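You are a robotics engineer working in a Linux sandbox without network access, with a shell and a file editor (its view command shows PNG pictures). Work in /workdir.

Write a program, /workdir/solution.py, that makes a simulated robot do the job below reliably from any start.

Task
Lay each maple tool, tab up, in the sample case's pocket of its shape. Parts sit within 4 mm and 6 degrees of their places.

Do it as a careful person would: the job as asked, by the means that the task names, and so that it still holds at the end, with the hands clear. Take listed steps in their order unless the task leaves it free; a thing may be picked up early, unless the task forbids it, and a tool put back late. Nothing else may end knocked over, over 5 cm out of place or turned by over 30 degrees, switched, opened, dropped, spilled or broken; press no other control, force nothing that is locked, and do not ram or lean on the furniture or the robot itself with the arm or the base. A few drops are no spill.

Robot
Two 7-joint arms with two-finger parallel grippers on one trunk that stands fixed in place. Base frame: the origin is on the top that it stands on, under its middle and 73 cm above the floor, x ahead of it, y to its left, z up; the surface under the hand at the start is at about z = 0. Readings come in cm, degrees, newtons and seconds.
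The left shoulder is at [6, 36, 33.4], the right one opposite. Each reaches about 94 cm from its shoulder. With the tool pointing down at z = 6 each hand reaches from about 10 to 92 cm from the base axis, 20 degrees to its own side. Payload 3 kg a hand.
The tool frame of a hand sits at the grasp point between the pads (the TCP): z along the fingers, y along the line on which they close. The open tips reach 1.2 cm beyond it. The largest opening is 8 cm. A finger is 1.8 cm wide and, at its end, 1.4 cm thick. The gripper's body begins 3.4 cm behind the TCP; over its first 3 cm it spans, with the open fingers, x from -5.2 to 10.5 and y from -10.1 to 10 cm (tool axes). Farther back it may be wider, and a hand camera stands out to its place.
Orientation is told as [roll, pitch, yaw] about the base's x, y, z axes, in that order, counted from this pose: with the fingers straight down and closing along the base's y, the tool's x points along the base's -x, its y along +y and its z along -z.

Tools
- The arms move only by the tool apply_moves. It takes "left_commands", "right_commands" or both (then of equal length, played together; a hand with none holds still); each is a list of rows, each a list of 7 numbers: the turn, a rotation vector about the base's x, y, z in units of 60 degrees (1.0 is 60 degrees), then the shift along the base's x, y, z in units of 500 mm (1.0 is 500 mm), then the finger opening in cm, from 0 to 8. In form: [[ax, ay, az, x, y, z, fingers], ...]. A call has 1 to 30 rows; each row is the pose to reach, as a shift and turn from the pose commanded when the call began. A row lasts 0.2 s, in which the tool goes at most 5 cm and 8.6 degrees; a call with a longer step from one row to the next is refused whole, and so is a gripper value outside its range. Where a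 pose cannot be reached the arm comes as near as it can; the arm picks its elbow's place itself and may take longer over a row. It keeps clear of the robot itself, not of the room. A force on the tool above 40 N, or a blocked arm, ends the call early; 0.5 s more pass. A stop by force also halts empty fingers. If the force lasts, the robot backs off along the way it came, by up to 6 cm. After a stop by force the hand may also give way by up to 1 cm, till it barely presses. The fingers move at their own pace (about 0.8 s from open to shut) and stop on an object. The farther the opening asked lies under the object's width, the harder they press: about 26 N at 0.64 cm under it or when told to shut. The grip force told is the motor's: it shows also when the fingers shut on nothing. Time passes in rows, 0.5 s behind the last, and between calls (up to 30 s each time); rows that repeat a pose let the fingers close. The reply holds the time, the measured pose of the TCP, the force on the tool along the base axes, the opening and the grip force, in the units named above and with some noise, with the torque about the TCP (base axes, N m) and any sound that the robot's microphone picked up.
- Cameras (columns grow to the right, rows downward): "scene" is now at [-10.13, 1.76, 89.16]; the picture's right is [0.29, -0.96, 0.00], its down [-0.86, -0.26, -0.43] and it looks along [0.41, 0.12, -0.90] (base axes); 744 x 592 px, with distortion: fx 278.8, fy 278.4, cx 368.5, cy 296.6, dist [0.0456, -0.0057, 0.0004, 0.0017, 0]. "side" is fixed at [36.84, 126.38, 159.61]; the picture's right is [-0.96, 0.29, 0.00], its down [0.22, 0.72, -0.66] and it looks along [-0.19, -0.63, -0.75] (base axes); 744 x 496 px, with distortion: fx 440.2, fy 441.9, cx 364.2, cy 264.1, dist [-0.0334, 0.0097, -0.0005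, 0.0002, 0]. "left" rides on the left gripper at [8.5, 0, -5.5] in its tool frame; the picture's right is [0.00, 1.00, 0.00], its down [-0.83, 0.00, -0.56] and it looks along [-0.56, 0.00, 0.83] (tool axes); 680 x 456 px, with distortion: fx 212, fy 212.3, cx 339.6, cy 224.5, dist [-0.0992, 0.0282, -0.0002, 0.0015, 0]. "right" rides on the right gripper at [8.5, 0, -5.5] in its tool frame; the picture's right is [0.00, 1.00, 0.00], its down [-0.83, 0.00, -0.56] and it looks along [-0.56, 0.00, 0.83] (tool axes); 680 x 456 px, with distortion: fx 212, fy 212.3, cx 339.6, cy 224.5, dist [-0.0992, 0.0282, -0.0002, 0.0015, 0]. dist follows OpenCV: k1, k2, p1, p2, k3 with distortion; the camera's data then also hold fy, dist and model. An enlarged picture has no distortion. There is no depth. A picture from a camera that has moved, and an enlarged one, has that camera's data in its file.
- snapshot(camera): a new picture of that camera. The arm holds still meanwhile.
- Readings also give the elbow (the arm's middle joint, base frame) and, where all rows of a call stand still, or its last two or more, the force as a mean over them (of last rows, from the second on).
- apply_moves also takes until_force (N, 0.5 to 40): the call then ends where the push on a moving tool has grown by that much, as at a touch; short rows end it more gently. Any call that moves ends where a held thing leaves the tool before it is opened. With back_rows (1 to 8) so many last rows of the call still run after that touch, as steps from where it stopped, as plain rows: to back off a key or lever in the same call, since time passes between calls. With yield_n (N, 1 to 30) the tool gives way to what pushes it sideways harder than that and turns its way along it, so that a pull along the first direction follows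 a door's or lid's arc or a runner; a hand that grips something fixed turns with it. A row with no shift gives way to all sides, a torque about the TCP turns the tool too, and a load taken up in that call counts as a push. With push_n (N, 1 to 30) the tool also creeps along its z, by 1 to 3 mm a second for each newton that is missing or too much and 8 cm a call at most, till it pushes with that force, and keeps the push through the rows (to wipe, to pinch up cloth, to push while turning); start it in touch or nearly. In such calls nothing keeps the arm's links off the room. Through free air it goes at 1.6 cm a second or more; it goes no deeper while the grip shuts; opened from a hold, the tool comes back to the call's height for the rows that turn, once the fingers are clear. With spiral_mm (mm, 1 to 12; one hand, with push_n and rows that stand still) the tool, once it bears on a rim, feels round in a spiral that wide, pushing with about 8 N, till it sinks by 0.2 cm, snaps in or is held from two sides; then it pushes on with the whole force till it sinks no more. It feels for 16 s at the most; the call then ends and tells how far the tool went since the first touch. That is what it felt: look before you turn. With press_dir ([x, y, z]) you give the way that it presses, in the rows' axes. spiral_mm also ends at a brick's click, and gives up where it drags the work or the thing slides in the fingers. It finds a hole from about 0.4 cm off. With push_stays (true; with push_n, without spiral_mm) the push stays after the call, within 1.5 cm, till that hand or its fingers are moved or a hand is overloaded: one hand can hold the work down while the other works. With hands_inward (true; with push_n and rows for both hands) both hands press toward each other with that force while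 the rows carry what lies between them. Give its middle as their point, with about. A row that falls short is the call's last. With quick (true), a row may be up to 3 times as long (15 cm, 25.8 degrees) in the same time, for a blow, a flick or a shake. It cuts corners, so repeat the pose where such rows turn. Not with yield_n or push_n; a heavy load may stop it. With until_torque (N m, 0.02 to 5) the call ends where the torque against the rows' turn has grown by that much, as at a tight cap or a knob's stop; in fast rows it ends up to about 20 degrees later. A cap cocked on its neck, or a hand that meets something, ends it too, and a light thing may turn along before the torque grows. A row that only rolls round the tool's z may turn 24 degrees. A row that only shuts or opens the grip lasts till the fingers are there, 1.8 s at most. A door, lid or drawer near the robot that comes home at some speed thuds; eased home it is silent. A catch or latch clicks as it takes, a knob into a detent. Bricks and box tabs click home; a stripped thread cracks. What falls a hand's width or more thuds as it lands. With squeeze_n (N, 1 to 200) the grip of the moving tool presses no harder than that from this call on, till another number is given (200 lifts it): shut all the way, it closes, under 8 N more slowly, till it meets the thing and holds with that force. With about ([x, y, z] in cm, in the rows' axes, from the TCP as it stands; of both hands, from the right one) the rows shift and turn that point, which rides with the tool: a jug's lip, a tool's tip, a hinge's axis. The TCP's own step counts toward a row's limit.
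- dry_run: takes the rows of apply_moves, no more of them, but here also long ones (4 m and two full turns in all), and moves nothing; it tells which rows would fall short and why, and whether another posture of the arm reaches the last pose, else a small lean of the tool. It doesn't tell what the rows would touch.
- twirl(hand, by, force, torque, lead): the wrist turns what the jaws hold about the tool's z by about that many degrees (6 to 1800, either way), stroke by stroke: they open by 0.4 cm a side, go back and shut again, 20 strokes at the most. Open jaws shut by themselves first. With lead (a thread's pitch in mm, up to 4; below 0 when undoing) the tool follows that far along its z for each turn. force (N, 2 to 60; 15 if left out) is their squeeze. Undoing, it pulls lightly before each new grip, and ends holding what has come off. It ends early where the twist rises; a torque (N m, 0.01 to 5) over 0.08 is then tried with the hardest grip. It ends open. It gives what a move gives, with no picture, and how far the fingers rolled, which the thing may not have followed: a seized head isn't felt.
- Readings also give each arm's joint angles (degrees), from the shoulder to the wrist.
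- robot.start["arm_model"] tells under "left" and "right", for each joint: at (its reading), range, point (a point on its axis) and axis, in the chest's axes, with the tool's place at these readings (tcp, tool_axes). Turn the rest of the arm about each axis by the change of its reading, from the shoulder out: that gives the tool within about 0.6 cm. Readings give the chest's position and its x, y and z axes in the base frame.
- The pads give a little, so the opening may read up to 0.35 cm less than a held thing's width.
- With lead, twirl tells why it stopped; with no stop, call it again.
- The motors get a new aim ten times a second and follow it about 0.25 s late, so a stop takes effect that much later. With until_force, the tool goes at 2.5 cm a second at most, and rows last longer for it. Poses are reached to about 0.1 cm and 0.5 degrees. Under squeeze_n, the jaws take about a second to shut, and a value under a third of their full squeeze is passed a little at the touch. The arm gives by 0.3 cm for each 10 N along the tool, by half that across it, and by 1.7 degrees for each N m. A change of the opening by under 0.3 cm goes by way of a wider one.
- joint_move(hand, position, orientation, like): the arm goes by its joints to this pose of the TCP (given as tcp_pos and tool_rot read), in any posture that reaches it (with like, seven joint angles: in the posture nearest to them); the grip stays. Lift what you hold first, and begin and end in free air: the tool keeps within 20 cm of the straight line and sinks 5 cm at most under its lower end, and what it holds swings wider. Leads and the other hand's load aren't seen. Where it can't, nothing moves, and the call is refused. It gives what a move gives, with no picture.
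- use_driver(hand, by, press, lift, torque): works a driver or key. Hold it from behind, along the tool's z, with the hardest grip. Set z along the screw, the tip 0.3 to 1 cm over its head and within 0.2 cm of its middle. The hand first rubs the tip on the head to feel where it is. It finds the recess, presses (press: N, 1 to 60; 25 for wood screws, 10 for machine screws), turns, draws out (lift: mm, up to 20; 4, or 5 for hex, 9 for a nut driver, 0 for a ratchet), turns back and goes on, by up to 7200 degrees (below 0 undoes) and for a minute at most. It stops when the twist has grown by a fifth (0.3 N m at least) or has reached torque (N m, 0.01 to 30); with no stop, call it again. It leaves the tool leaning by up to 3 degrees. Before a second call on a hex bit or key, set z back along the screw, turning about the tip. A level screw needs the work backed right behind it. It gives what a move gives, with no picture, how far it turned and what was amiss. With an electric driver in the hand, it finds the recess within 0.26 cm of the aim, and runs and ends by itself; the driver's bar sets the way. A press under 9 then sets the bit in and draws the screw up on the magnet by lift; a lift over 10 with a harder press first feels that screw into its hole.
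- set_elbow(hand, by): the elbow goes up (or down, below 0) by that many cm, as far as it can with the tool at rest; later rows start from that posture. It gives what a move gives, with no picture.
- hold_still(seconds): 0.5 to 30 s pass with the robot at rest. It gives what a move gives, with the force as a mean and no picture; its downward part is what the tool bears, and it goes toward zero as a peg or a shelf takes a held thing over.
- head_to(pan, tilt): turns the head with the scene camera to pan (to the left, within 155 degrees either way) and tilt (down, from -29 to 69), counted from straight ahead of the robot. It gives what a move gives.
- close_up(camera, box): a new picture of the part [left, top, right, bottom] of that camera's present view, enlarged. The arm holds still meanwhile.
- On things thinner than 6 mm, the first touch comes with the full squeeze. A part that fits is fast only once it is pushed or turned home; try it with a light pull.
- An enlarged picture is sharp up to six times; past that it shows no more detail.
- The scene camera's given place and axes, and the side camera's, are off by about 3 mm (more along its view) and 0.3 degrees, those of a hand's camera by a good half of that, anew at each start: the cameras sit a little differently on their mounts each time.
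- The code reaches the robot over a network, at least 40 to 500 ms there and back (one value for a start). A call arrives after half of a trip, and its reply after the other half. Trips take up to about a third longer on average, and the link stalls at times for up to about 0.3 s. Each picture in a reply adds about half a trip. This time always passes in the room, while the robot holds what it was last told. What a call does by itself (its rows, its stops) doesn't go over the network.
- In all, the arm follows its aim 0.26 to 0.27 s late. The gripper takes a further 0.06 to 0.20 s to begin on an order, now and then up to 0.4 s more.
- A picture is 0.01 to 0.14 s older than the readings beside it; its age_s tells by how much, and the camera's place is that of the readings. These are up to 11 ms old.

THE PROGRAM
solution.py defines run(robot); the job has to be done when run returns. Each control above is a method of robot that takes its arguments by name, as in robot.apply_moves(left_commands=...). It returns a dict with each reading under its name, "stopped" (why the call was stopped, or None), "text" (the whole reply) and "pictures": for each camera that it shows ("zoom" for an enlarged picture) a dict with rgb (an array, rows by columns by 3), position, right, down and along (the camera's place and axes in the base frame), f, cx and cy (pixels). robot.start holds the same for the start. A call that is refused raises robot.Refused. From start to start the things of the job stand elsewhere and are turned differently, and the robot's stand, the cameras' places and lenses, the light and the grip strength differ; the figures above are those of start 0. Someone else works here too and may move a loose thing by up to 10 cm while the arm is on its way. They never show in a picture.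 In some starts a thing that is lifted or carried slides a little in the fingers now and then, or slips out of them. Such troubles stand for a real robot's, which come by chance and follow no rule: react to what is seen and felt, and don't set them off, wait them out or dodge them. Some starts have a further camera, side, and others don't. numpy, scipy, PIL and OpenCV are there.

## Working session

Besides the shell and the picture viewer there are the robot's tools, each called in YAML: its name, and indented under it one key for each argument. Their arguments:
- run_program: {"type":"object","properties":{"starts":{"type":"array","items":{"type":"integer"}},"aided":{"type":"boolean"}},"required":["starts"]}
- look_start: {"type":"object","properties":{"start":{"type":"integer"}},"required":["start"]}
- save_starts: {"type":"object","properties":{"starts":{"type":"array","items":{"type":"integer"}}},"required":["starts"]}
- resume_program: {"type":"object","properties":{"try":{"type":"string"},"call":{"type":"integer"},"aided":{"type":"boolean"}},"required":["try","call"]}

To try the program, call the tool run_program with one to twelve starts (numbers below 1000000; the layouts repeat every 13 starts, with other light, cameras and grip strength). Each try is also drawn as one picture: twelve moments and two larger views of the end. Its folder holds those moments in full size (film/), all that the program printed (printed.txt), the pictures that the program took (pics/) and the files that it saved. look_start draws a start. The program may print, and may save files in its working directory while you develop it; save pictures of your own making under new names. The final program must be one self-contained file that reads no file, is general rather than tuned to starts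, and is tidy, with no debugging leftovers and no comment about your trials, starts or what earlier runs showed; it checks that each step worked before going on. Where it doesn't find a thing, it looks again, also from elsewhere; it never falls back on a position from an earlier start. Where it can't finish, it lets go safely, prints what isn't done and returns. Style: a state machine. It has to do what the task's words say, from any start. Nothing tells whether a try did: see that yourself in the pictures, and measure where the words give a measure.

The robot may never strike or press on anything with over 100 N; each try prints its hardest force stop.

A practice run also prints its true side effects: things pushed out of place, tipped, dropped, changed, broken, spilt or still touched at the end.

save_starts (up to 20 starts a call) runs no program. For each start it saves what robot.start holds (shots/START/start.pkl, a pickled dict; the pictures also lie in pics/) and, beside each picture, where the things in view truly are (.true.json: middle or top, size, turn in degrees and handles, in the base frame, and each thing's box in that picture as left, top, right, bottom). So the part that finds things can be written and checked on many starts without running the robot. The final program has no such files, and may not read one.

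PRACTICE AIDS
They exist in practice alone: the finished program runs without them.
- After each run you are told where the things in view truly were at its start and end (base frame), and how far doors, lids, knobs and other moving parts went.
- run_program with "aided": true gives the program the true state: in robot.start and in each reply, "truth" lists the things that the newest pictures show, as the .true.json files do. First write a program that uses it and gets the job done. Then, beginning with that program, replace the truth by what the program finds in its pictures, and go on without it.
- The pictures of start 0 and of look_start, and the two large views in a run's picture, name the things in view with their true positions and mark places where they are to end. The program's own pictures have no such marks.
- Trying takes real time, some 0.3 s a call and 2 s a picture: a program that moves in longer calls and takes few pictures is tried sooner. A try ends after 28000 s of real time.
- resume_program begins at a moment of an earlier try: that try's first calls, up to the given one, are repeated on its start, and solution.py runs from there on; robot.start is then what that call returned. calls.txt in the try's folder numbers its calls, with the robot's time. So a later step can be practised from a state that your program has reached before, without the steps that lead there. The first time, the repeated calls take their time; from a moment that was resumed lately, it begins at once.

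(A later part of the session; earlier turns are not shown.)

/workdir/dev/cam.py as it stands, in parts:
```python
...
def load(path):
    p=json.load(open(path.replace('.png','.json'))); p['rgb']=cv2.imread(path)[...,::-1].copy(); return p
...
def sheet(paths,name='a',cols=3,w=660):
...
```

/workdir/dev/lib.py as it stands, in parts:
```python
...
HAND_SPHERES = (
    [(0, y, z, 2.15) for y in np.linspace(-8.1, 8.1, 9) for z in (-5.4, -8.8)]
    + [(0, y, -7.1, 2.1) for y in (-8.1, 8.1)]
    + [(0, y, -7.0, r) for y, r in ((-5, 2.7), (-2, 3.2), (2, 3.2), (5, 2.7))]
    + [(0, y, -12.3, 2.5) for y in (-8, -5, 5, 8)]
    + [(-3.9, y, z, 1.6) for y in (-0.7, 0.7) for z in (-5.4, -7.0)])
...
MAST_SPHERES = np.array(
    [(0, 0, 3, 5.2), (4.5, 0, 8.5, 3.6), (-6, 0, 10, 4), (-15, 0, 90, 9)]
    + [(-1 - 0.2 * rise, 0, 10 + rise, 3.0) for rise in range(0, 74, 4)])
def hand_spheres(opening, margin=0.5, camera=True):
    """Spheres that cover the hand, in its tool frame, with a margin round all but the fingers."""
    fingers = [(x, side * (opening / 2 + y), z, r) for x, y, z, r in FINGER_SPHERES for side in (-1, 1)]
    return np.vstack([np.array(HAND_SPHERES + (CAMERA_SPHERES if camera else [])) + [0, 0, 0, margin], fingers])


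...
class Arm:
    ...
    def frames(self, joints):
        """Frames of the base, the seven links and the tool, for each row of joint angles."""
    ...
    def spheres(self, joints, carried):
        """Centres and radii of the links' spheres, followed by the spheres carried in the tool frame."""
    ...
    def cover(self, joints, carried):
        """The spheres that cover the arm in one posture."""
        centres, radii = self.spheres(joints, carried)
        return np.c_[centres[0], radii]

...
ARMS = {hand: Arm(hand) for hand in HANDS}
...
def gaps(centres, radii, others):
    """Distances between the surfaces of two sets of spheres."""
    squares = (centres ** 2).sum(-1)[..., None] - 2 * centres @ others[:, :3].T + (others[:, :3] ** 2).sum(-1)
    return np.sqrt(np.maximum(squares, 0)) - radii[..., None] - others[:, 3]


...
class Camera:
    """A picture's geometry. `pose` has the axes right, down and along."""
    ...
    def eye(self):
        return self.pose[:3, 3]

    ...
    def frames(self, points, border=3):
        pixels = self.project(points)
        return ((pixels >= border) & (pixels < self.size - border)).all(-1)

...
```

```bash
cd /workdir/runs/010_start9; grep -v '^dry' log.txt | sed -e "s/'position.*'like'//" | cut -c1-250 | awk 'NR>8' | grep -v '# cl' | awk '/REFUSED/ || /apply_moves/ || /#/ || /hold/ || (/joint_move/ && NR<45)' | head -120; grep '^dry' log.txt | head -8 | cut -c1-500
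```

```text
9 17.7 joint_move right {: [-60.0, -20.0, 0.0, 150.0, 0.0, 40.0, 0.0]} -> [27.94, -74.05, 28.67] [-0.2, -9.9, -60.1] [-61.1, -19.9, 1.2, 149.9, 0.3, 40.1, -0.1] 2.95 [0.1, -0.1, -0.6]  
10 18.9 joint_move right {: [-60.0, -20.0, 0.0, 160.0, 0.0, 40.0, 0.0]} -> [24.3, -67.84, 21.1] [-0.1, -0.2, -60.2] [-60.6, -20.1, 0.5, 160.1, 0.1, 39.8, 0.0] 2.95 [-0.3, -0.4, -0.1]  
11 20.0 joint_move right {: [-60.0, -20.0, 0.0, 164.0, 0.0, 40.0, 0.0]} -> [22.72, -65.06, 18.37] [0.0, 4.0, -60.2] [-60.3, -19.9, 0.3, 164.0, 0.1, 39.9, 0.1] 2.95 [-1.4, 0.4, -0.4]  
12 21.0 joint_move right {: [-60.0, -20.0, 0.0, 166.0, 0.0, 40.0, 0.0]} -> [21.93, -63.6, 17.19] [-0.1, 5.8, -60.2] [-60.2, -20.1, 0.2, 166.1, 0.0, 39.8, 0.2] 2.95 [0.1, 0.5, -0.6]  
13 22.0 joint_move right {: [-60.0, -20.0, 0.0, 168.0, 0.0, 40.0, 0.0]} -> [21.06, -62.1, 15.97] [0.1, 8.1, -60.2] [-60.0, -19.9, 0.0, 167.9, 0.2, 40.1, 0.0] 2.95 [0.2, 0.1, 0.8]  
14 23.1 joint_move right {: [-60.0, -20.0, 0.0, 170.0, 0.0, 40.0, 0.0]} -> [20.13, -60.59, 14.84] [-0.1, 9.6, -60.2] [-60.0, -20.2, -0.1, 170.3, -0.1, 39.5, 0.2] 2.95 [-0.5, -0.3, 0.3]  
15 24.1 joint_move right {: [-60.0, -20.0, 0.0, 172.0, 0.0, 40.0, 0.0]} -> [19.2, -59.04, 13.83] [0.2, 12.0, -60.1] [-59.9, -20.1, -0.4, 172.0, 0.0, 40.0, -0.1] 2.95 [0.7, 0.4, 0.6]  
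16 25.5 joint_move right {: [-60.0, -10.0, 0.0, 164.0, 0.0, 20.0, 0.0]} -> [24.85, -68.76, 15.36] [0.0, -5.8, -60.2] [-59.2, -10.0, -0.9, 163.9, -0.5, 20.3, 0.5] 2.95 [0.0, -0.2, 0.0]  
17 26.5 joint_move right {: [-60.0, -10.0, 0.0, 166.0, 0.0, 20.0, 0.0]} -> [23.94, -67.2, 14.17] [-0.2, -4.0, -60.2] [-59.4, -10.0, -0.8, 166.0, -1.1, 19.9, 1.0] 2.95 [-0.3, 0.5, 0.3]  
18 27.6 joint_move right {: [-60.0, -10.0, 0.0, 168.0, 0.0, 20.0, 0.0]} -> [23.08, -65.59, 13.04] [0.2, -2.1, -60.2] [-58.8, -10.0, -1.4, 168.1, -0.1, 19.8, 0.1] 2.95 [0.8, -0.4, -0.2]  
19 28.6 joint_move right {: [-60.0, -10.0, 0.0, 170.0, 0.0, 20.0, 0.0]} -> [22.1, -63.97, 12.03] [-0.1, 0.0, -60.0] [-59.0, -10.1, -1.3, 170.1, -0.9, 20.1, 0.6] 2.95 [0.3, 1.3, -0.1]  
20 29.6 joint_move right {: [-60.0, -10.0, 0.0, 172.0, 0.0, 20.0, 0.0]} -> [21.17, -62.38, 10.98] [-0.1, 1.8, -60.0] [-59.0, -10.0, -1.3, 172.1, -1.1, 19.7, 0.7] 2.95 [-0.1, 0.1, 0.2]  
21 31.3 joint_move right {: [-60.0, -20.0, 0.0, 150.0, 0.0, 40.0, 0.0]} -> [27.94, -74.09, 28.72] [0.0, -9.7, -59.9] [-60.6, -19.9, 0.5, 149.7, 0.2, 40.4, -0.3] 2.95 [0.4, 0.3, 0.0]  
22 33.0 joint_move right {: [-60.0, -20.0, 0.0, 150.0, 0.0, 10.0, 0.0]} -> [31.82, -80.85, 37.32] [-0.2, -39.8, -59.9] [-60.1, -19.9, 0.0, 149.8, -0.1, 10.3, 0.0] 2.95 [0.8, 0.0, -0.6]  
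23 34.2 joint_move right {: [-60.0, -20.0, 0.0, 150.0, 0.0, 0.0, 0.0]} -> [32.52, -82.06, 41.04] [0.0, -50.1, -60.0] [-59.7, -20.1, -0.3, 150.1, -0.1, -0.1, 0.0] 2.95 [-0.7, -0.6, 0.3]  
24 35.4 joint_move right {: [-60.0, -20.0, 0.0, 150.0, 0.0, -10.0, 0.0]} -> [32.98, -82.8, 44.87] [0.0, -59.7, -59.9] [-59.7, -20.0, -0.3, 149.8, 0.0, -9.5, -0.1] 2.95 [0.3, -0.7, -1.0]  
25 36.6 joint_move right {: [-60.0, -20.0, 0.0, 150.0, 0.0, -20.0, 0.0]} -> [33.0, -82.86, 48.76] [-0.3, -70.0, -59.6] [-59.6, -20.1, -0.4, 150.0, 0.2, -19.9, -0.4] 2.95 [-0.2, -0.1, -0.3]  
26 37.7 joint_move right {: [-60.0, -20.0, 0.0, 150.0, 0.0, -28.0, 0.0]} -> [32.83, -82.55, 51.87] [-0.8, -77.7, -59.1] [-59.3, -20.2, -0.6, 150.0, 0.2, -27.4, -0.6] 2.95 [0.5, -0.9, 0.8]  
27 40.3 joint_move right {: [-60.0, -20.0, 0.0, 150.0, 0.0, 40.0, 0.0]} -> [27.93, -74.08, 28.69] [-0.1, -10.0, -60.0] [-60.1, -20.0, 0.1, 150.0, -0.2, 40.0, 0.1] 2.95 [1.0, 0.6, 0.0]  
28 43.6 joint_move right {: [-60.0, -20.0, 0.0, 150.0, 0.0, 40.0, 100.0]} -> [27.91, -74.06, 28.65] [9.8, 1.6, -159.9] [-60.3, -19.9, 0.3, 150.0, -0.1, 40.0, 100.1] 2.95 [0.5, 0.0, 0.4]  
29 44.8 joint_move right {: [-60.0, -20.0, 0.0, 150.0, 0.0, 40.0, 110.0]} -> [27.94, -74.05, 28.65] [9.6, 3.4, -169.9] [-59.9, -20.0, -0.1, 150.2, -0.2, 39.7, 110.4] 2.95 [0.3, 0.4, 0.6]  
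30 45.9 joint_move right {: [-60.0, -20.0, 0.0, 150.0, 0.0, 40.0, 114.0]} -> [27.93, -74.04, 28.65] [9.4, 3.9, -173.8] [-60.6, -20.0, 0.6, 150.1, 0.0, 39.8, 114.1] 2.95 [-0.2, -0.1, 0.5]  
31 46.9 joint_move right {: [-60.0, -20.0, 0.0, 150.0, 0.0, 40.0, 117.0]} -> [27.95, -74.04, 28.67] [9.1, 4.5, -176.6] [-61.0, -20.0, 1.0, 150.1, 0.4, 39.8, 116.7] 2.95 [-0.4, 0.0, -1.1]  
32 51.4 joint_move right {: [-60.5, -20.0, 0.5, 150.0, 0.2, 39.9, -36.6]} -> [27.92, -74.07, 28.64] [-6.0, -8.0, -23.1] [-60.9, -20.0, 0.8, 150.0, 0.5, 39.9, -36.9] 2.95 [-0.7, 0.8, 0.3]  
33 56.0 joint_move right {: [-60.0, -20.0, 0.0, 150.0, 0.0, 40.0, -190.0]} -> [27.93, -74.06, 28.68] [1.7, 9.9, 130.1] [-55.4, -20.1, -4.7, 150.1, -2.5, 39.9, -188.2] 2.95 [0.1, -0.5, -0.7]  
34 57.2 joint_move right {: [-60.0, -20.0, 0.0, 150.0, 0.0, 40.0, -200.0]} -> [27.9, -74.08, 28.69] [3.4, 9.4, 140.4] [-60.8, -20.0, 0.7, 150.0, 0.5, 39.9, -200.6] 2.95 [0.3, -0.5, -0.4]  
35 58.2 joint_move right {: [-60.0, -20.0, 0.0, 150.0, 0.0, 40.0, -204.0]} -> [27.93, -74.06, 28.68] [4.4, 9.1, 144.5] [-57.6, -20.1, -2.4, 150.1, -1.7, 39.8, -202.9] 2.95 [-0.5, 1.4, -0.1]  
36 59.3 joint_move right {: [-60.0, -20.0, 0.0, 150.0, 0.0, 40.0, -207.0]} -> [27.91, -74.08, 28.68] [4.7, 8.7, 147.3] [-57.1, -20.0, -3.0, 149.9, -1.9, 40.1, -205.6] 2.95 [-0.1, -0.3, 0.5]  
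37 62.7 joint_move right {: [-58.6, -20.0, -1.5, 150.0, -1.0, 40.0, -102.8]} -> [27.88, -74.08, 28.7] [-9.5, 2.4, 43.4] [-57.0, -20.0, -3.2, 149.9, -1.8, 40.3, -102.4] 2.95 [0.4, -0.2, 0.2]  
38 66.0 joint_move right {: [-60.0, -20.0, 0.0, 150.0, 0.0, 40.0, 0.0]} -> [27.92, -74.07, 28.65] [0.1, -10.1, -59.9] [-61.0, -20.0, 0.9, 150.1, 0.6, 39.8, -0.7] 2.95 [0.1, 0.2, 0.6]  
39 67.9 joint_move right {: [-29.6, -18.3, 10.1, 159.6, 5.2, 40.4, 7.7]} -> [40.2, -48.62, 20.1] [-0.5, 1.8, -31.9] [-29.2, -18.4, 9.7, 159.6, 4.5, 40.5, 8.3] 2.95 [-0.5, -0.4, 1.2]  
40 69.9 joint_move right {: [9.5, -3.9, 0.0, 162.6, 0.0, 21.3, 9.5]} -> [41.89, -30.0, 11.96] [0.1, -0.1, -0.1] [7.2, -3.9, 2.4, 162.9, 0.7, 21.0, 9.1] 2.95 [0.8, 1.1, 0.4]  
41 70.9 apply_moves right {'rows': 1, 'last': [-0.1, 0.1, 0.1, 0.11, -0.0, 0.04, 3.0]} -> [42.08, -30.02, 12.09] [0.0, -0.1, -0.1] [7.1, -4.0, 2.4, 162.6, 0.4, 21.3, 9.2] 2.95 [0.2, 0.1, 0.1]  ["right joints allow a turn about the tool's z of: [110.0
   # [ 0.08 -0.02  0.09] [-0.  -0.1 -0.1]
42 71.9 apply_moves right {'rows': 1, 'last': [0.0, 0.1, 0.1, 0.12, 0.02, -0.09, 3.0]} -> [42.19, -30.02, 11.97] [0.0, 0.4, 0.4] [7.2, -3.5, 2.3, 162.0, 0.5, 21.9, 8.7] 2.95 [0.2, 0.6, -0.8]  ["right joints allow a turn about the tool's z of: [110.0,
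   # [-0.01 -0.02 -0.03] [-0.   0.4  0.4]
43 72.8 apply_moves right {'rows': 1, 'last': [0.0, -0.4, -0.4, 0.01, 0.02, 0.03, 3.0]} -> [42.28, -30.01, 12.05] [0.0, -0.3, -0.3] [7.1, -3.7, 2.4, 162.3, 0.3, 21.1, 9.5] 2.95 [1.5, 1.1, -0.2]  ["right joints allow a turn about the tool's z of: [110
   # [ 0.08 -0.01  0.05] [-0.  -0.3 -0.3]
44 73.8 apply_moves right {'rows': 1, 'last': [0.0, 0.3, 0.3, -0.08, 0.21, -0.05, 3.0]} -> [42.15, -29.8, 11.94] [0.0, 0.2, 0.2] [7.3, -3.5, 2.5, 162.1, 0.4, 21.6, 9.2] 2.95 [0.1, -0.1, -0.1]  ["right joints allow a turn about the tool's z of: [110.0
   # [-0.05  0.   -0.06] [-0.   0.2  0.2]
45 74.8 apply_moves right {'rows': 1, 'last': [0.0, -0.2, -0.2, 0.05, -0.0, 0.06, 3.0]} -> [42.18, -29.8, 11.95] [0.0, -0.1, -0.1] [7.2, -3.5, 2.6, 162.3, 0.4, 21.1, 9.5] 2.95 [0.4, 0.1, 0.1]  ["right joints allow a turn about the tool's z of: [110.0
   # [-0.02  0.   -0.05] [-0.  -0.1 -0.1]
46 75.7 apply_moves right {'rows': 1, 'last': [0.0, 0.1, 0.1, 0.02, -0.0, -1.95, 3.0]} -> [42.07, -29.84, 10.05] [0.0, -0.1, -0.1] [7.1, 0.4, 2.6, 162.3, -0.1, 17.2, 9.9] 2.95 [0.0, 0.2, 0.9]  ["right joints allow a turn about the tool's z of: [100.0
   # [-0.13 -0.04  0.05] [-0.  -0.1 -0.1]
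47 76.7 apply_moves right {'rows': 1, 'last': [0.0, 0.1, 0.1, 0.13, 0.04, -0.05, 3.0]} -> [42.25, -29.79, 10.02] [0.0, -0.1, -0.1] [7.1, 0.7, 2.5, 162.0, -0.1, 17.3, 9.9] 2.95 [-1.0, 0.1, -0.6]  ["right joints allow a turn about the tool's z of: [110
   # [0.05 0.01 0.02] [-0.  -0.1 -0.1]
48 77.6 apply_moves right {'rows': 1, 'last': [0.0, 0.1, 0.1, -0.05, 0.09, -0.02, 3.0]} -> [42.24, -29.71, 10.03] [0.0, -0.1, -0.1] [7.2, 0.7, 2.6, 162.0, -0.2, 17.3, 10.1] 2.95 [-0.5, -0.3, -0.2]  ["right joints allow a turn about the tool's z of: [
   # [ 0.04 -0.01  0.03] [-0.  -0.1 -0.1]
49 78.6 apply_moves right {'rows': 1, 'last': [0.0, 0.1, 0.1, -0.04, 0.01, -0.03, 3.0]} -> [42.23, -29.6, 10.02] [0.0, 0.4, 0.4] [7.3, 0.8, 2.7, 161.6, 0.0, 18.0, 9.6] 2.95 [0.0, -1.0, -0.8]  ["right joints allow a turn about the tool's z of: [110.0,
   # [0.03 0.1  0.02] [-0.   0.4  0.4]
50 81.3 hold_still right {'seconds': 2} -> [42.24, -29.6, 10.02] [0.0, 0.4, 0.4] [7.3, 0.8, 2.7, 161.6, 0.0, 18.0, 9.6] 2.95 [-0.3, 0.3, 0.1]  
55 217.3 apply_moves right {'rows': 1, 'last': [-0.19, 0.1, -0.07, -0.04, 0.05, 0.02, 3.0]} -> [29.86, 10.12, 20.08] [-0.4, -20.1, 0.2] [68.1, 4.2, -2.5, 136.8, -32.8, 35.2, 91.8] 2.95 [0.5, 0.2, -0.1]  ["right joints allow a turn about the tool's z 
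   # [-0.14  0.12  0.08] [-0.38 -0.1   0.06]
56 218.2 apply_moves right {'rows': 1, 'last': [0.38, 0.1, -0.06, 0.34, -0.12, -0.08, 3.0]} -> [30.26, 9.92, 19.96] [0.2, -19.6, 0.0] [67.5, 4.2, -2.8, 137.1, -32.1, 34.1, 90.9] 2.95 [0.3, 0.6, 0.5]  ["right joints allow a turn about the tool's z of:
   # [ 0.06 -0.08 -0.04] [0.19 0.4  0.07]
57 219.2 apply_moves right {'rows': 1, 'last': [-0.19, -0.4, -0.07, -0.06, 0.08, 0.04, 3.0]} -> [30.23, 10.02, 20.04] [0.2, -20.1, -0.1] [67.7, 4.2, -2.8, 137.0, -32.9, 34.3, 91.7] 2.95 [-0.5, -0.7, 0.6]  ["right joints allow a turn about the tool's 
   # [0.03 0.02 0.04] [ 0.19 -0.1  -0.03]
58 220.2 apply_moves right {'rows': 1, 'last': [-0.19, 0.1, 0.03, -0.03, 0.18, -0.04, 3.0]} -> [30.11, 10.19, 19.92] [-0.4, -20.1, 0.1] [67.8, 4.6, -2.6, 136.5, -32.9, 35.0, 91.8] 2.95 [-0.2, 0.9, 0.0]  ["right joints allow a turn about the tool's z 
   # [-0.09 -0.01 -0.08] [-0.38 -0.1  -0.04]
59 221.1 apply_moves right {'rows': 1, 'last': [0.38, 0.1, 0.04, 0.09, 0.01, 0.08, 3.0]} -> [30.24, 10.17, 20.08] [0.2, -20.1, -0.1] [67.7, 4.4, -2.7, 136.7, -32.9, 34.4, 91.7] 2.95 [0.1, -0.3, -0.7]  ["right joints allow a turn about the tool's z of
   # [ 0.04 -0.03  0.08] [ 0.19 -0.1  -0.03]
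60 222.1 apply_moves right {'rows': 1, 'last': [-0.19, 0.1, 0.03, -0.04, 0.03, -2.08, 3.0]} -> [30.25, 10.27, 17.96] [0.1, -20.1, -0.1] [67.5, 7.1, -2.9, 136.7, -34.9, 32.1, 93.9] 2.95 [0.0, -0.4, 0.8]  ["right joints allow a turn about the tool's z 
   # [ 0.05  0.07 -0.04] [ 0.09 -0.1  -0.07]
61 223.1 apply_moves right {'rows': 1, 'last': [-0.09, 0.1, 0.07, -0.05, -0.07, 0.04, 3.0]} -> [30.18, 10.25, 17.96] [0.0, -20.0, -0.1] [67.5, 7.1, -2.8, 136.7, -34.8, 32.2, 93.9] 2.95 [-0.2, -0.6, 0.1]  ["right joints allow a turn about the tool's z
   # [-0.02  0.05 -0.04] [-0.   0.  -0.1]
62 224.0 apply_moves right {'rows': 1, 'last': [0.0, -0.0, 0.1, 0.02, 0.05, 0.04, 3.0]} -> [30.17, 10.25, 17.96] [0.0, -20.0, -0.1] [67.5, 7.1, -2.8, 136.7, -34.8, 32.2, 93.9] 2.95 [0.2, -0.8, 0.4]  ["right joints allow a turn about the tool's z of: 
   # [-0.03 -0.05 -0.04] [-0.   0.  -0.1]
63 225.0 apply_moves right {'rows': 1, 'last': [0.0, -0.0, 0.1, 0.03, 0.05, 0.04, 3.0]} -> [30.23, 10.27, 17.94] [0.0, -20.0, -0.1] [67.5, 7.2, -2.8, 136.6, -34.8, 32.2, 93.9] 2.95 [0.1, -0.8, 0.0]  ["right joints allow a turn about the tool's z of: 
   # [ 0.03 -0.03 -0.06] [-0.   0.  -0.1]
64 227.7 hold_still right {'seconds': 2} -> [30.22, 10.28, 17.95] [0.0, -20.0, -0.1] [67.5, 7.2, -2.8, 136.6, -34.8, 32.2, 93.9] 2.95 [0.7, -0.1, 0.1]  
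dry right {'rows': 29, 'last': [-3.29, 14.4, 24.8, -36.23, 32.59, -1.94, 3.0]} right hand would fall short: row 27, 28, 29 (row 27: the arm would meet the robot's body; short by 0.6 cm and 0.0 degrees; no clear posture reaches the last pose from here; it does with the tool turned by [-6.0, 14.0, 0.0] degrees about the base axes)
dry right {'rows': 29, 'last': [-26.28, 13.04, 124.24, -35.24, 29.44, -1.03, 3.0]} right hand would fall short: row 26, 27, 28, 29 (row 26: the arm would meet the robot's body; short by 1.0 cm and 0.0 degrees; no clear posture reaches the last pose from here; it does with the tool turned by [12.0, 9.0, 0.0] degrees about the base axes)
dry right {'rows': 29, 'last': [3.99, -7.24, 56.82, -35.7, 27.5, -6.54, 3.0]} right hand would fall short: row 23, 24, 25, 26, 27, 28, 29 (row 23: the arm would meet the robot's body; short by 0.9 cm and 0.0 degrees; no clear posture reaches the last pose from here)
dry right {'rows': 29, 'last': [1.0, -1.24, 76.75, -35.42, 30.94, -1.91, 3.0]} right hand would fall short: row 28, 29 (row 28: the arm would meet the robot's body; short by 1.1 cm and 0.0 degrees; no clear posture reaches the last pose from here; it does with the tool turned by [-15.0, 3.0, 0.0] degrees about the base axes)
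dry right {'rows': 29, 'last': [12.5, 29.95, -44.91, -37.22, 33.58, -2.15, 3.0]} right hand would fall short: row 25, 26, 27, 28, 29 (row 25: the arm would meet the robot's body; short by 0.7 cm and 0.0 degrees; no clear posture reaches the last pose from here)
dry right {'rows': 29, 'last': [-4.24, 15.09, 30.41, -36.3, 32.68, -4.21, 3.0]} right hand would fall short: row 27, 28, 29 (row 27: the arm would meet the robot's body; short by 1.0 cm and 0.0 degrees; no clear posture reaches the last pose from here; it does with the tool turned by [-15.0, 26.0, 0.0] degrees about the base axes)
dry right {'rows': 29, 'last': [-47.41, 10.49, 147.73, -35.24, 29.82, -6.42, 3.0]} right hand would fall short: row 25, 26, 27, 28, 29 (row 25: the arm would meet the robot's body; short by 1.3 cm and 0.0 degrees; no clear posture reaches the last pose from here)
dry right {'rows': 29, 'last': [9.98, 32.35, -34.07, -35.54, 27.91, -5.89, 3.0]} right hand would fall short: row 29 (row 29: the arm would meet the robot's body; short by 0.4 cm and 0.0 degrees; no clear posture reaches the last pose from here; it does with the tool turned by [-21.0, 14.0, 17.0] degrees about the base axes)
```

```bash
cd /workdir/dev; cat > t3.py <<'EOF'
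from lib import *
import pickle,re
np.set_printoptions(precision=1,suppress=True,linewidth=170)
out=pickle.load(open('../runs/010_start9/out.pkl','rb'));print(len(out),out[0]['r'].keys())
HS=hand_spheres(3,0);A=ARMS['right']
names=['L%d'%l for l in A.sphere_link]+['hand']*len(HAND_SPHERES)+['cam']*3+['fing']*10
link=np.r_[A.sphere_link,[8]*len(HS)]
for kind in range(3):
  rows=[]
  for o in out:
    if o['kind']!=kind: continue
    m=re.search(r'\(row (\d+): ([^;]*); short by ([\d.]+) cm',o['text'])
    if not m: rows.append((99,o['text'][:80],o['cl'].min()));continue
    k=int(m[1])-8
    if k<1: rows.append((98,'early',m[1],m[2]));continue
    q=o['q'][k-1:k+1];c,r=A.spheres(q,HS)
    L=ARMS['left'];lb=L.cover(o['left'],hand_spheres(8));own=A.cover(q[0],HS)
    body=np.vstack([lb,MAST_SPHERES,own[link<=2]]);bn=['o%d'%l for l in link]+['mast%d'%i for i in range(len(MAST_SPHERES))]+['own%d'%l for l in link[link<=2]]
    g=gaps(c,r,body);g[:,link<4]=99;g[:,link<6,-(link<=2).sum():]=99
    i,j=np.unravel_index(g[1].argmin(),g[1].shape)
    rows.append((round(float(g[1].min()),1),round(float(g[0].min()),1),names[i],bn[j],body[j,:3],c[1,i],m[2][:28],m[3]))
  print('kind',kind)
  for r in sorted(rows,key=lambda r:r[0]): print(*r)
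EOF
python3 t3.py
```

```text
85 dict_keys(['stopped', 'text', 'right hand would fall short', 'truth'])
kind 0
-2.2 -1.6 L5 o2 [13.3 34.3 33.4] [19.7 28.9 29.3] the arm would meet the robot 0.8
-2.1 -1.6 L5 o2 [13.3 34.3 33.4] [18.8 28.3 28.6] the arm would meet the robot 1.0
-0.8 -0.1 L5 o2 [13.3 34.3 33.4] [18.1 27.4 26.7] the arm would meet the robot 1.0
-0.4 0.3 L6 o2 [13.3 34.3 33.4] [ 9.7 26.5 26.9] the arm would meet the other 1.2
-0.2 0.7 L6 o2 [13.3 34.3 33.4] [13.7 23.4 32. ] the arm would meet the other 1.3
0.0 1.0 L6 o2 [13.3 34.3 33.4] [21.1 26.3 33.7] the arm would meet the other 1.1
0.1 0.6 L6 o2 [13.3 34.3 33.4] [17.9 29.  24.6] the arm would meet the other 0.6
0.4 1.3 L6 o2 [13.3 34.3 33.4] [23.9 30.3 30.8] the arm would meet the other 1.0
0.6 1.5 L6 o2 [13.3 34.3 33.4] [23.5 29.6 29.8] the arm would meet the other 0.4
0.8 1.2 L6 o2 [13.3 34.3 33.4] [14.5 24.  27.3] the arm would meet the robot 0.7
0.8 1.5 L6 o2 [13.3 34.3 33.4] [14.1 25.9 24.9] the arm would meet the robot 1.2
1.4 2.3 L6 o2 [13.3 34.3 33.4] [24.5 29.  31.1] the arm would meet the robot 0.8
1.7 2.5 L5 o2 [13.3 34.3 33.4] [22.8 25.6 30.3] the arm would meet the robot 1.3
1.7 2.4 L5 o2 [13.3 34.3 33.4] [18.5 22.3 31.8] the arm would meet the other 1.0
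1.8 2.8 L6 o2 [13.3 34.3 33.4] [23.1 26.  31.2] the arm would meet the robot 1.1
1.8 2.7 L6 o2 [13.3 34.3 33.4] [17.8 22.8 29.5] the arm would meet the robot 0.5
2.2 3.0 L6 o2 [13.3 34.3 33.4] [16.9 22.  29.6] the arm would meet the robot 0.5
3.5 4.4 hand o0 [ 6.  36.  10.1] [13.  26.3  9.4] the arm would meet the robot 1.2
3.5 4.5 hand o1 [ 6.  36.  16.4] [10.7 25.5 14.3] the arm would meet the robot 1.2
3.8 4.7 hand o0 [ 6.  36.  10.1] [13.5 26.4 11.5] the arm would meet the robot 1.1
3.8 4.5 L5 o2 [13.3 34.3 33.4] [16.1 20.2 28.1] the arm would meet the robot 0.7
3.8 4.7 L6 o2 [13.3 34.3 33.4] [14.8 19.6 30.7] the arm would meet the robot 0.7
3.9 4.7 hand o0 [ 6.  36.  10.1] [11.2 24.9 11. ] the arm would meet the robot 0.7
3.9 4.9 hand o0 [ 6.  36.  10.1] [16.1 29.  11.6] the arm would meet the robot 0.8
kind 1
3.5 4.5 hand own0 [  6.  -36.   10.1] [ 16.5 -30.4  10.1] the arm would meet the robot 0.9
3.7 4.7 hand own1 [  6.  -36.   16.4] [ 17.3 -31.3  16.1] the arm would meet the robot 0.4
3.7 4.7 hand own0 [  6.  -36.   10.1] [  8.5 -24.1   9. ] the arm would meet the robot 0.8
kind 2
-4.8 -4.0 hand mast1 [4.5 0.  8.5] [ 4.8 -0.8  8.8] the arm would meet the robot 0.9
-4.7 -3.8 hand mast1 [4.5 0.  8.5] [6.4 0.3 9.3] the arm would meet the robot 1.3
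-4.7 -4.7 hand mast1 [4.5 0.  8.5] [4.  0.  8.3] the arm would meet the robot 1.0
-4.5 -4.4 cam mast1 [4.5 0.  8.5] [ 4.  -0.5  9.7] the arm would meet the robot 0.7
-4.2 -3.9 hand mast1 [4.5 0.  8.5] [ 4.2 -0.8  8.1] the arm would meet the robot 0.6
-3.9 -3.2 hand mast1 [4.5 0.  8.5] [ 5.3  0.5 10.1] the arm would meet the robot 0.4
-3.6 -3.0 L5 mast9 [-5.  0. 30.] [-0.3 -0.7 29. ] the arm would meet the robot 0.9
-3.4 -3.0 fing mast1 [4.5 0.  8.5] [ 5.4 -0.8  7.9] the arm would meet the robot 0.8
-3.2 -3.2 hand mast1 [4.5 0.  8.5] [ 4.8  1.1 10.1] the arm would meet the robot 0.8
-3.2 -3.2 hand mast1 [4.5 0.  8.5] [ 6.4 -1.1  9.8] the arm would meet the robot 0.8
-3.2 -2.7 hand mast1 [4.5 0.  8.5] [ 4.7  1.3 10.6] the arm would meet the robot 0.4
-3.1 -2.2 hand mast1 [4.5 0.  8.5] [ 6.6 -2.7  9.8] the arm would meet the robot 1.1
-3.0 -2.6 hand mast1 [4.5 0.  8.5] [ 5.2  1.2 10.8] the arm would meet the robot 1.3
-2.9 -2.3 L5 mast8 [-4.2  0.  26. ] [ 1.  -1.6 27.3] the arm would meet the robot 1.0
-2.8 -2.0 L5 mast9 [-5.  0. 30.] [-0.3 -3.2 29.9] the arm would meet the robot 0.9
-2.8 -2.3 hand mast1 [4.5 0.  8.5] [6.5 2.  9.3] the arm would meet the robot 0.7
-2.7 -2.1 L5 mast8 [-4.2  0.  26. ] [ 0.8 -1.2 28.5] the arm would meet the robot 0.7
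-2.6 -2.7 hand mast1 [4.5 0.  8.5] [ 3.8 -0.  11. ] the arm would meet the robot 0.7
-2.5 -2.5 hand mast1 [4.5 0.  8.5] [ 5.3 -0.1 11.7] the arm would meet the robot 0.7
-2.5 -1.9 L5 mast9 [-5.  0. 30.] [ 0.4  2.6 29.3] the arm would meet the robot 1.0
-2.5 -2.4 hand mast1 [4.5 0.  8.5] [ 3.8  2.1 10.1] the arm would meet the robot 0.5
-2.4 -1.7 hand mast6 [-2.6  0.  18. ] [ 0.3 -0.8 18.8] the arm would meet the robot 1.0
-2.3 -1.5 hand mast6 [-2.6  0.  18. ] [-1.2  2.4 19.6] the arm would meet the robot 1.2
-2.2 -1.6 fing mast1 [4.5 0.  8.5] [5.4 2.1 8.4] the arm would meet the robot 1.1
-2.2 -1.7 fing mast1 [4.5 0.  8.5] [4.3 2.1 8.4] the arm would meet the robot 0.9
-2.1 -1.3 fing mast1 [4.5 0.  8.5] [ 6.6 -1.   9.2] the arm would meet the robot 0.4
-2.0 -2.3 L5 mast8 [-4.2  0.  26. ] [-3.3 -6.3 25. ] the arm would meet the robot 0.6
-2.0 -1.5 fing mast1 [4.5 0.  8.5] [ 5.2 -2.1  7.3] the arm would meet the robot 0.4
-2.0 -1.7 L5 mast9 [-5.  0. 30.] [-0.3 -4.5 30.4] the arm would meet the robot 1.2
-1.9 -1.0 cam mast5 [-1.8  0.  14. ] [ 1.5  0.7 14.5] the arm would meet the robot 1.0
-1.9 -1.0 fing mast1 [4.5 0.  8.5] [6.7 0.6 9.2] the arm would meet the robot 1.2
-1.8 -0.9 hand mast1 [4.5 0.  8.5] [ 7.8 -0.6  8.2] the arm would meet the robot 0.8
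-1.7 -1.8 hand mast1 [4.5 0.  8.5] [ 3.6 -0.5 12.4] the arm would meet the robot 0.7
-1.6 -0.6 hand mast7 [-3.4  0.  22. ] [ 0.2 -1.4 21.2] the arm would meet the robot 0.9
-1.5 -0.7 hand mast6 [-2.6  0.  18. ] [ 0.6 -1.  20.2] the arm would meet the robot 1.0
-1.5 -0.6 L6 mast7 [-3.4  0.  22. ] [ 2.1 -3.7 21.1] the arm would meet the robot 1.0
-1.2 -0.4 cam mast5 [-1.8  0.  14. ] [ 1.2  1.1 16.6] the arm would meet the robot 0.6
-1.2 -0.2 cam mast5 [-1.8  0.  14. ] [ 1.9 -1.7 13.6] the arm would meet the robot 0.9
-1.2 -0.5 L5 mast8 [-4.2  0.  26. ] [ 2.4 -0.5 29.1] the arm would meet the robot 1.3
-1.0 -0.6 cam mast5 [-1.8  0.  14. ] [ 2.3 -1.3 13.5] the arm would meet the robot 0.6
-0.6 0.4 hand mast5 [-1.8  0.  14. ] [ 2.7 -0.1 15. ] the arm would meet the robot 0.5
-0.3 0.3 hand mast1 [4.5 0.  8.5] [ 8.1  3.3 10.9] the arm would meet the robot 0.4
-0.1 0.5 fing mast0 [0. 0. 3.] [ 5.8 -0.2  2.9] the arm would meet the robot 0.6
-0.0 0.1 cam mast5 [-1.8  0.  14. ] [ 3.4  0.6 14.5] the arm would meet the robot 0.4
0.0 0.5 hand mast1 [4.5 0.  8.5] [ 3.   5.8 10.7] the arm would meet the robot 0.5
98 early 8 the arm would meet the robot's body
99 every row is in reach -4.616173010855247
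99 every row is in reach -3.3921431587735675
99 every row is in reach -4.725783988750844
99 every row is in reach -2.9931768467619735
99 every row is in reach -4.452497211631457
99 every row is in reach -3.7396461845332745
99 every row is in reach -3.381808294089994
99 every row is in reach -2.512502585582132
99 every row is in reach -4.650239974109079
99 every row is in reach -3.9584077534822537
99 every row is in reach -3.8780132656890194
99 every row is in reach -5.323319489972919
```

```bash
cd /workdir/dev; cat > t4.py <<'EOF'
from cam import *
from lib import *
import pickle
out=pickle.load(open('../runs/008_start9/out.pkl','rb'))
for i,o in enumerate(out): print(i,o['tag'],o['hand'],Camera(o['pic'],o['carrier']@o['mount']).eye.round(1),Camera(o['pic']).frames(np.array([[3,0,6.]])))
sheet([o['pic']['rgb'] for o in out[3:]],'a',4,495)
EOF
python3 t4.py
```

```text
0 scene scene [-9.9  0.4 89.2] [ True]
1 park left [12.9 74.4 45.5] [False]
2 park right [ 12.8 -74.5  45.6] [False]
3 case left [33.9  4.5 30.8] [False]
4 case left [21.  -1.  30.3] [False]
5 case left [26.9 -7.4 30.6] [ True]
6 case left [38.8 -4.7 28.2] [ True]
7 lid left [59.2 25.2 19. ] [ True]
8 lid left [65.9 28.4 26. ] [ True]
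9 lid left [59.6 28.7 27.6] [ True]
10 lid left [65.  21.  16.6] [ True]
11 lid left [59.1 12.9 46.4] [ True]
12 lid left [61.7 19.2 25.2] [False]
13 case right [23.2 -0.1 30. ] [False]
14 case right [32.2 10.9 26.2] [False]
15 case right [41.3  9.  27.4] [ True]
16 case right [ 31.7 -14.7  27.1] [False]
17 pre left [ 37.5 -31.6  12.7] [ True]
18 held0 left [ 39.8 -38.8   8.6] [False]
19 held1 left [ 39.9 -38.7  10.3] [False]
```

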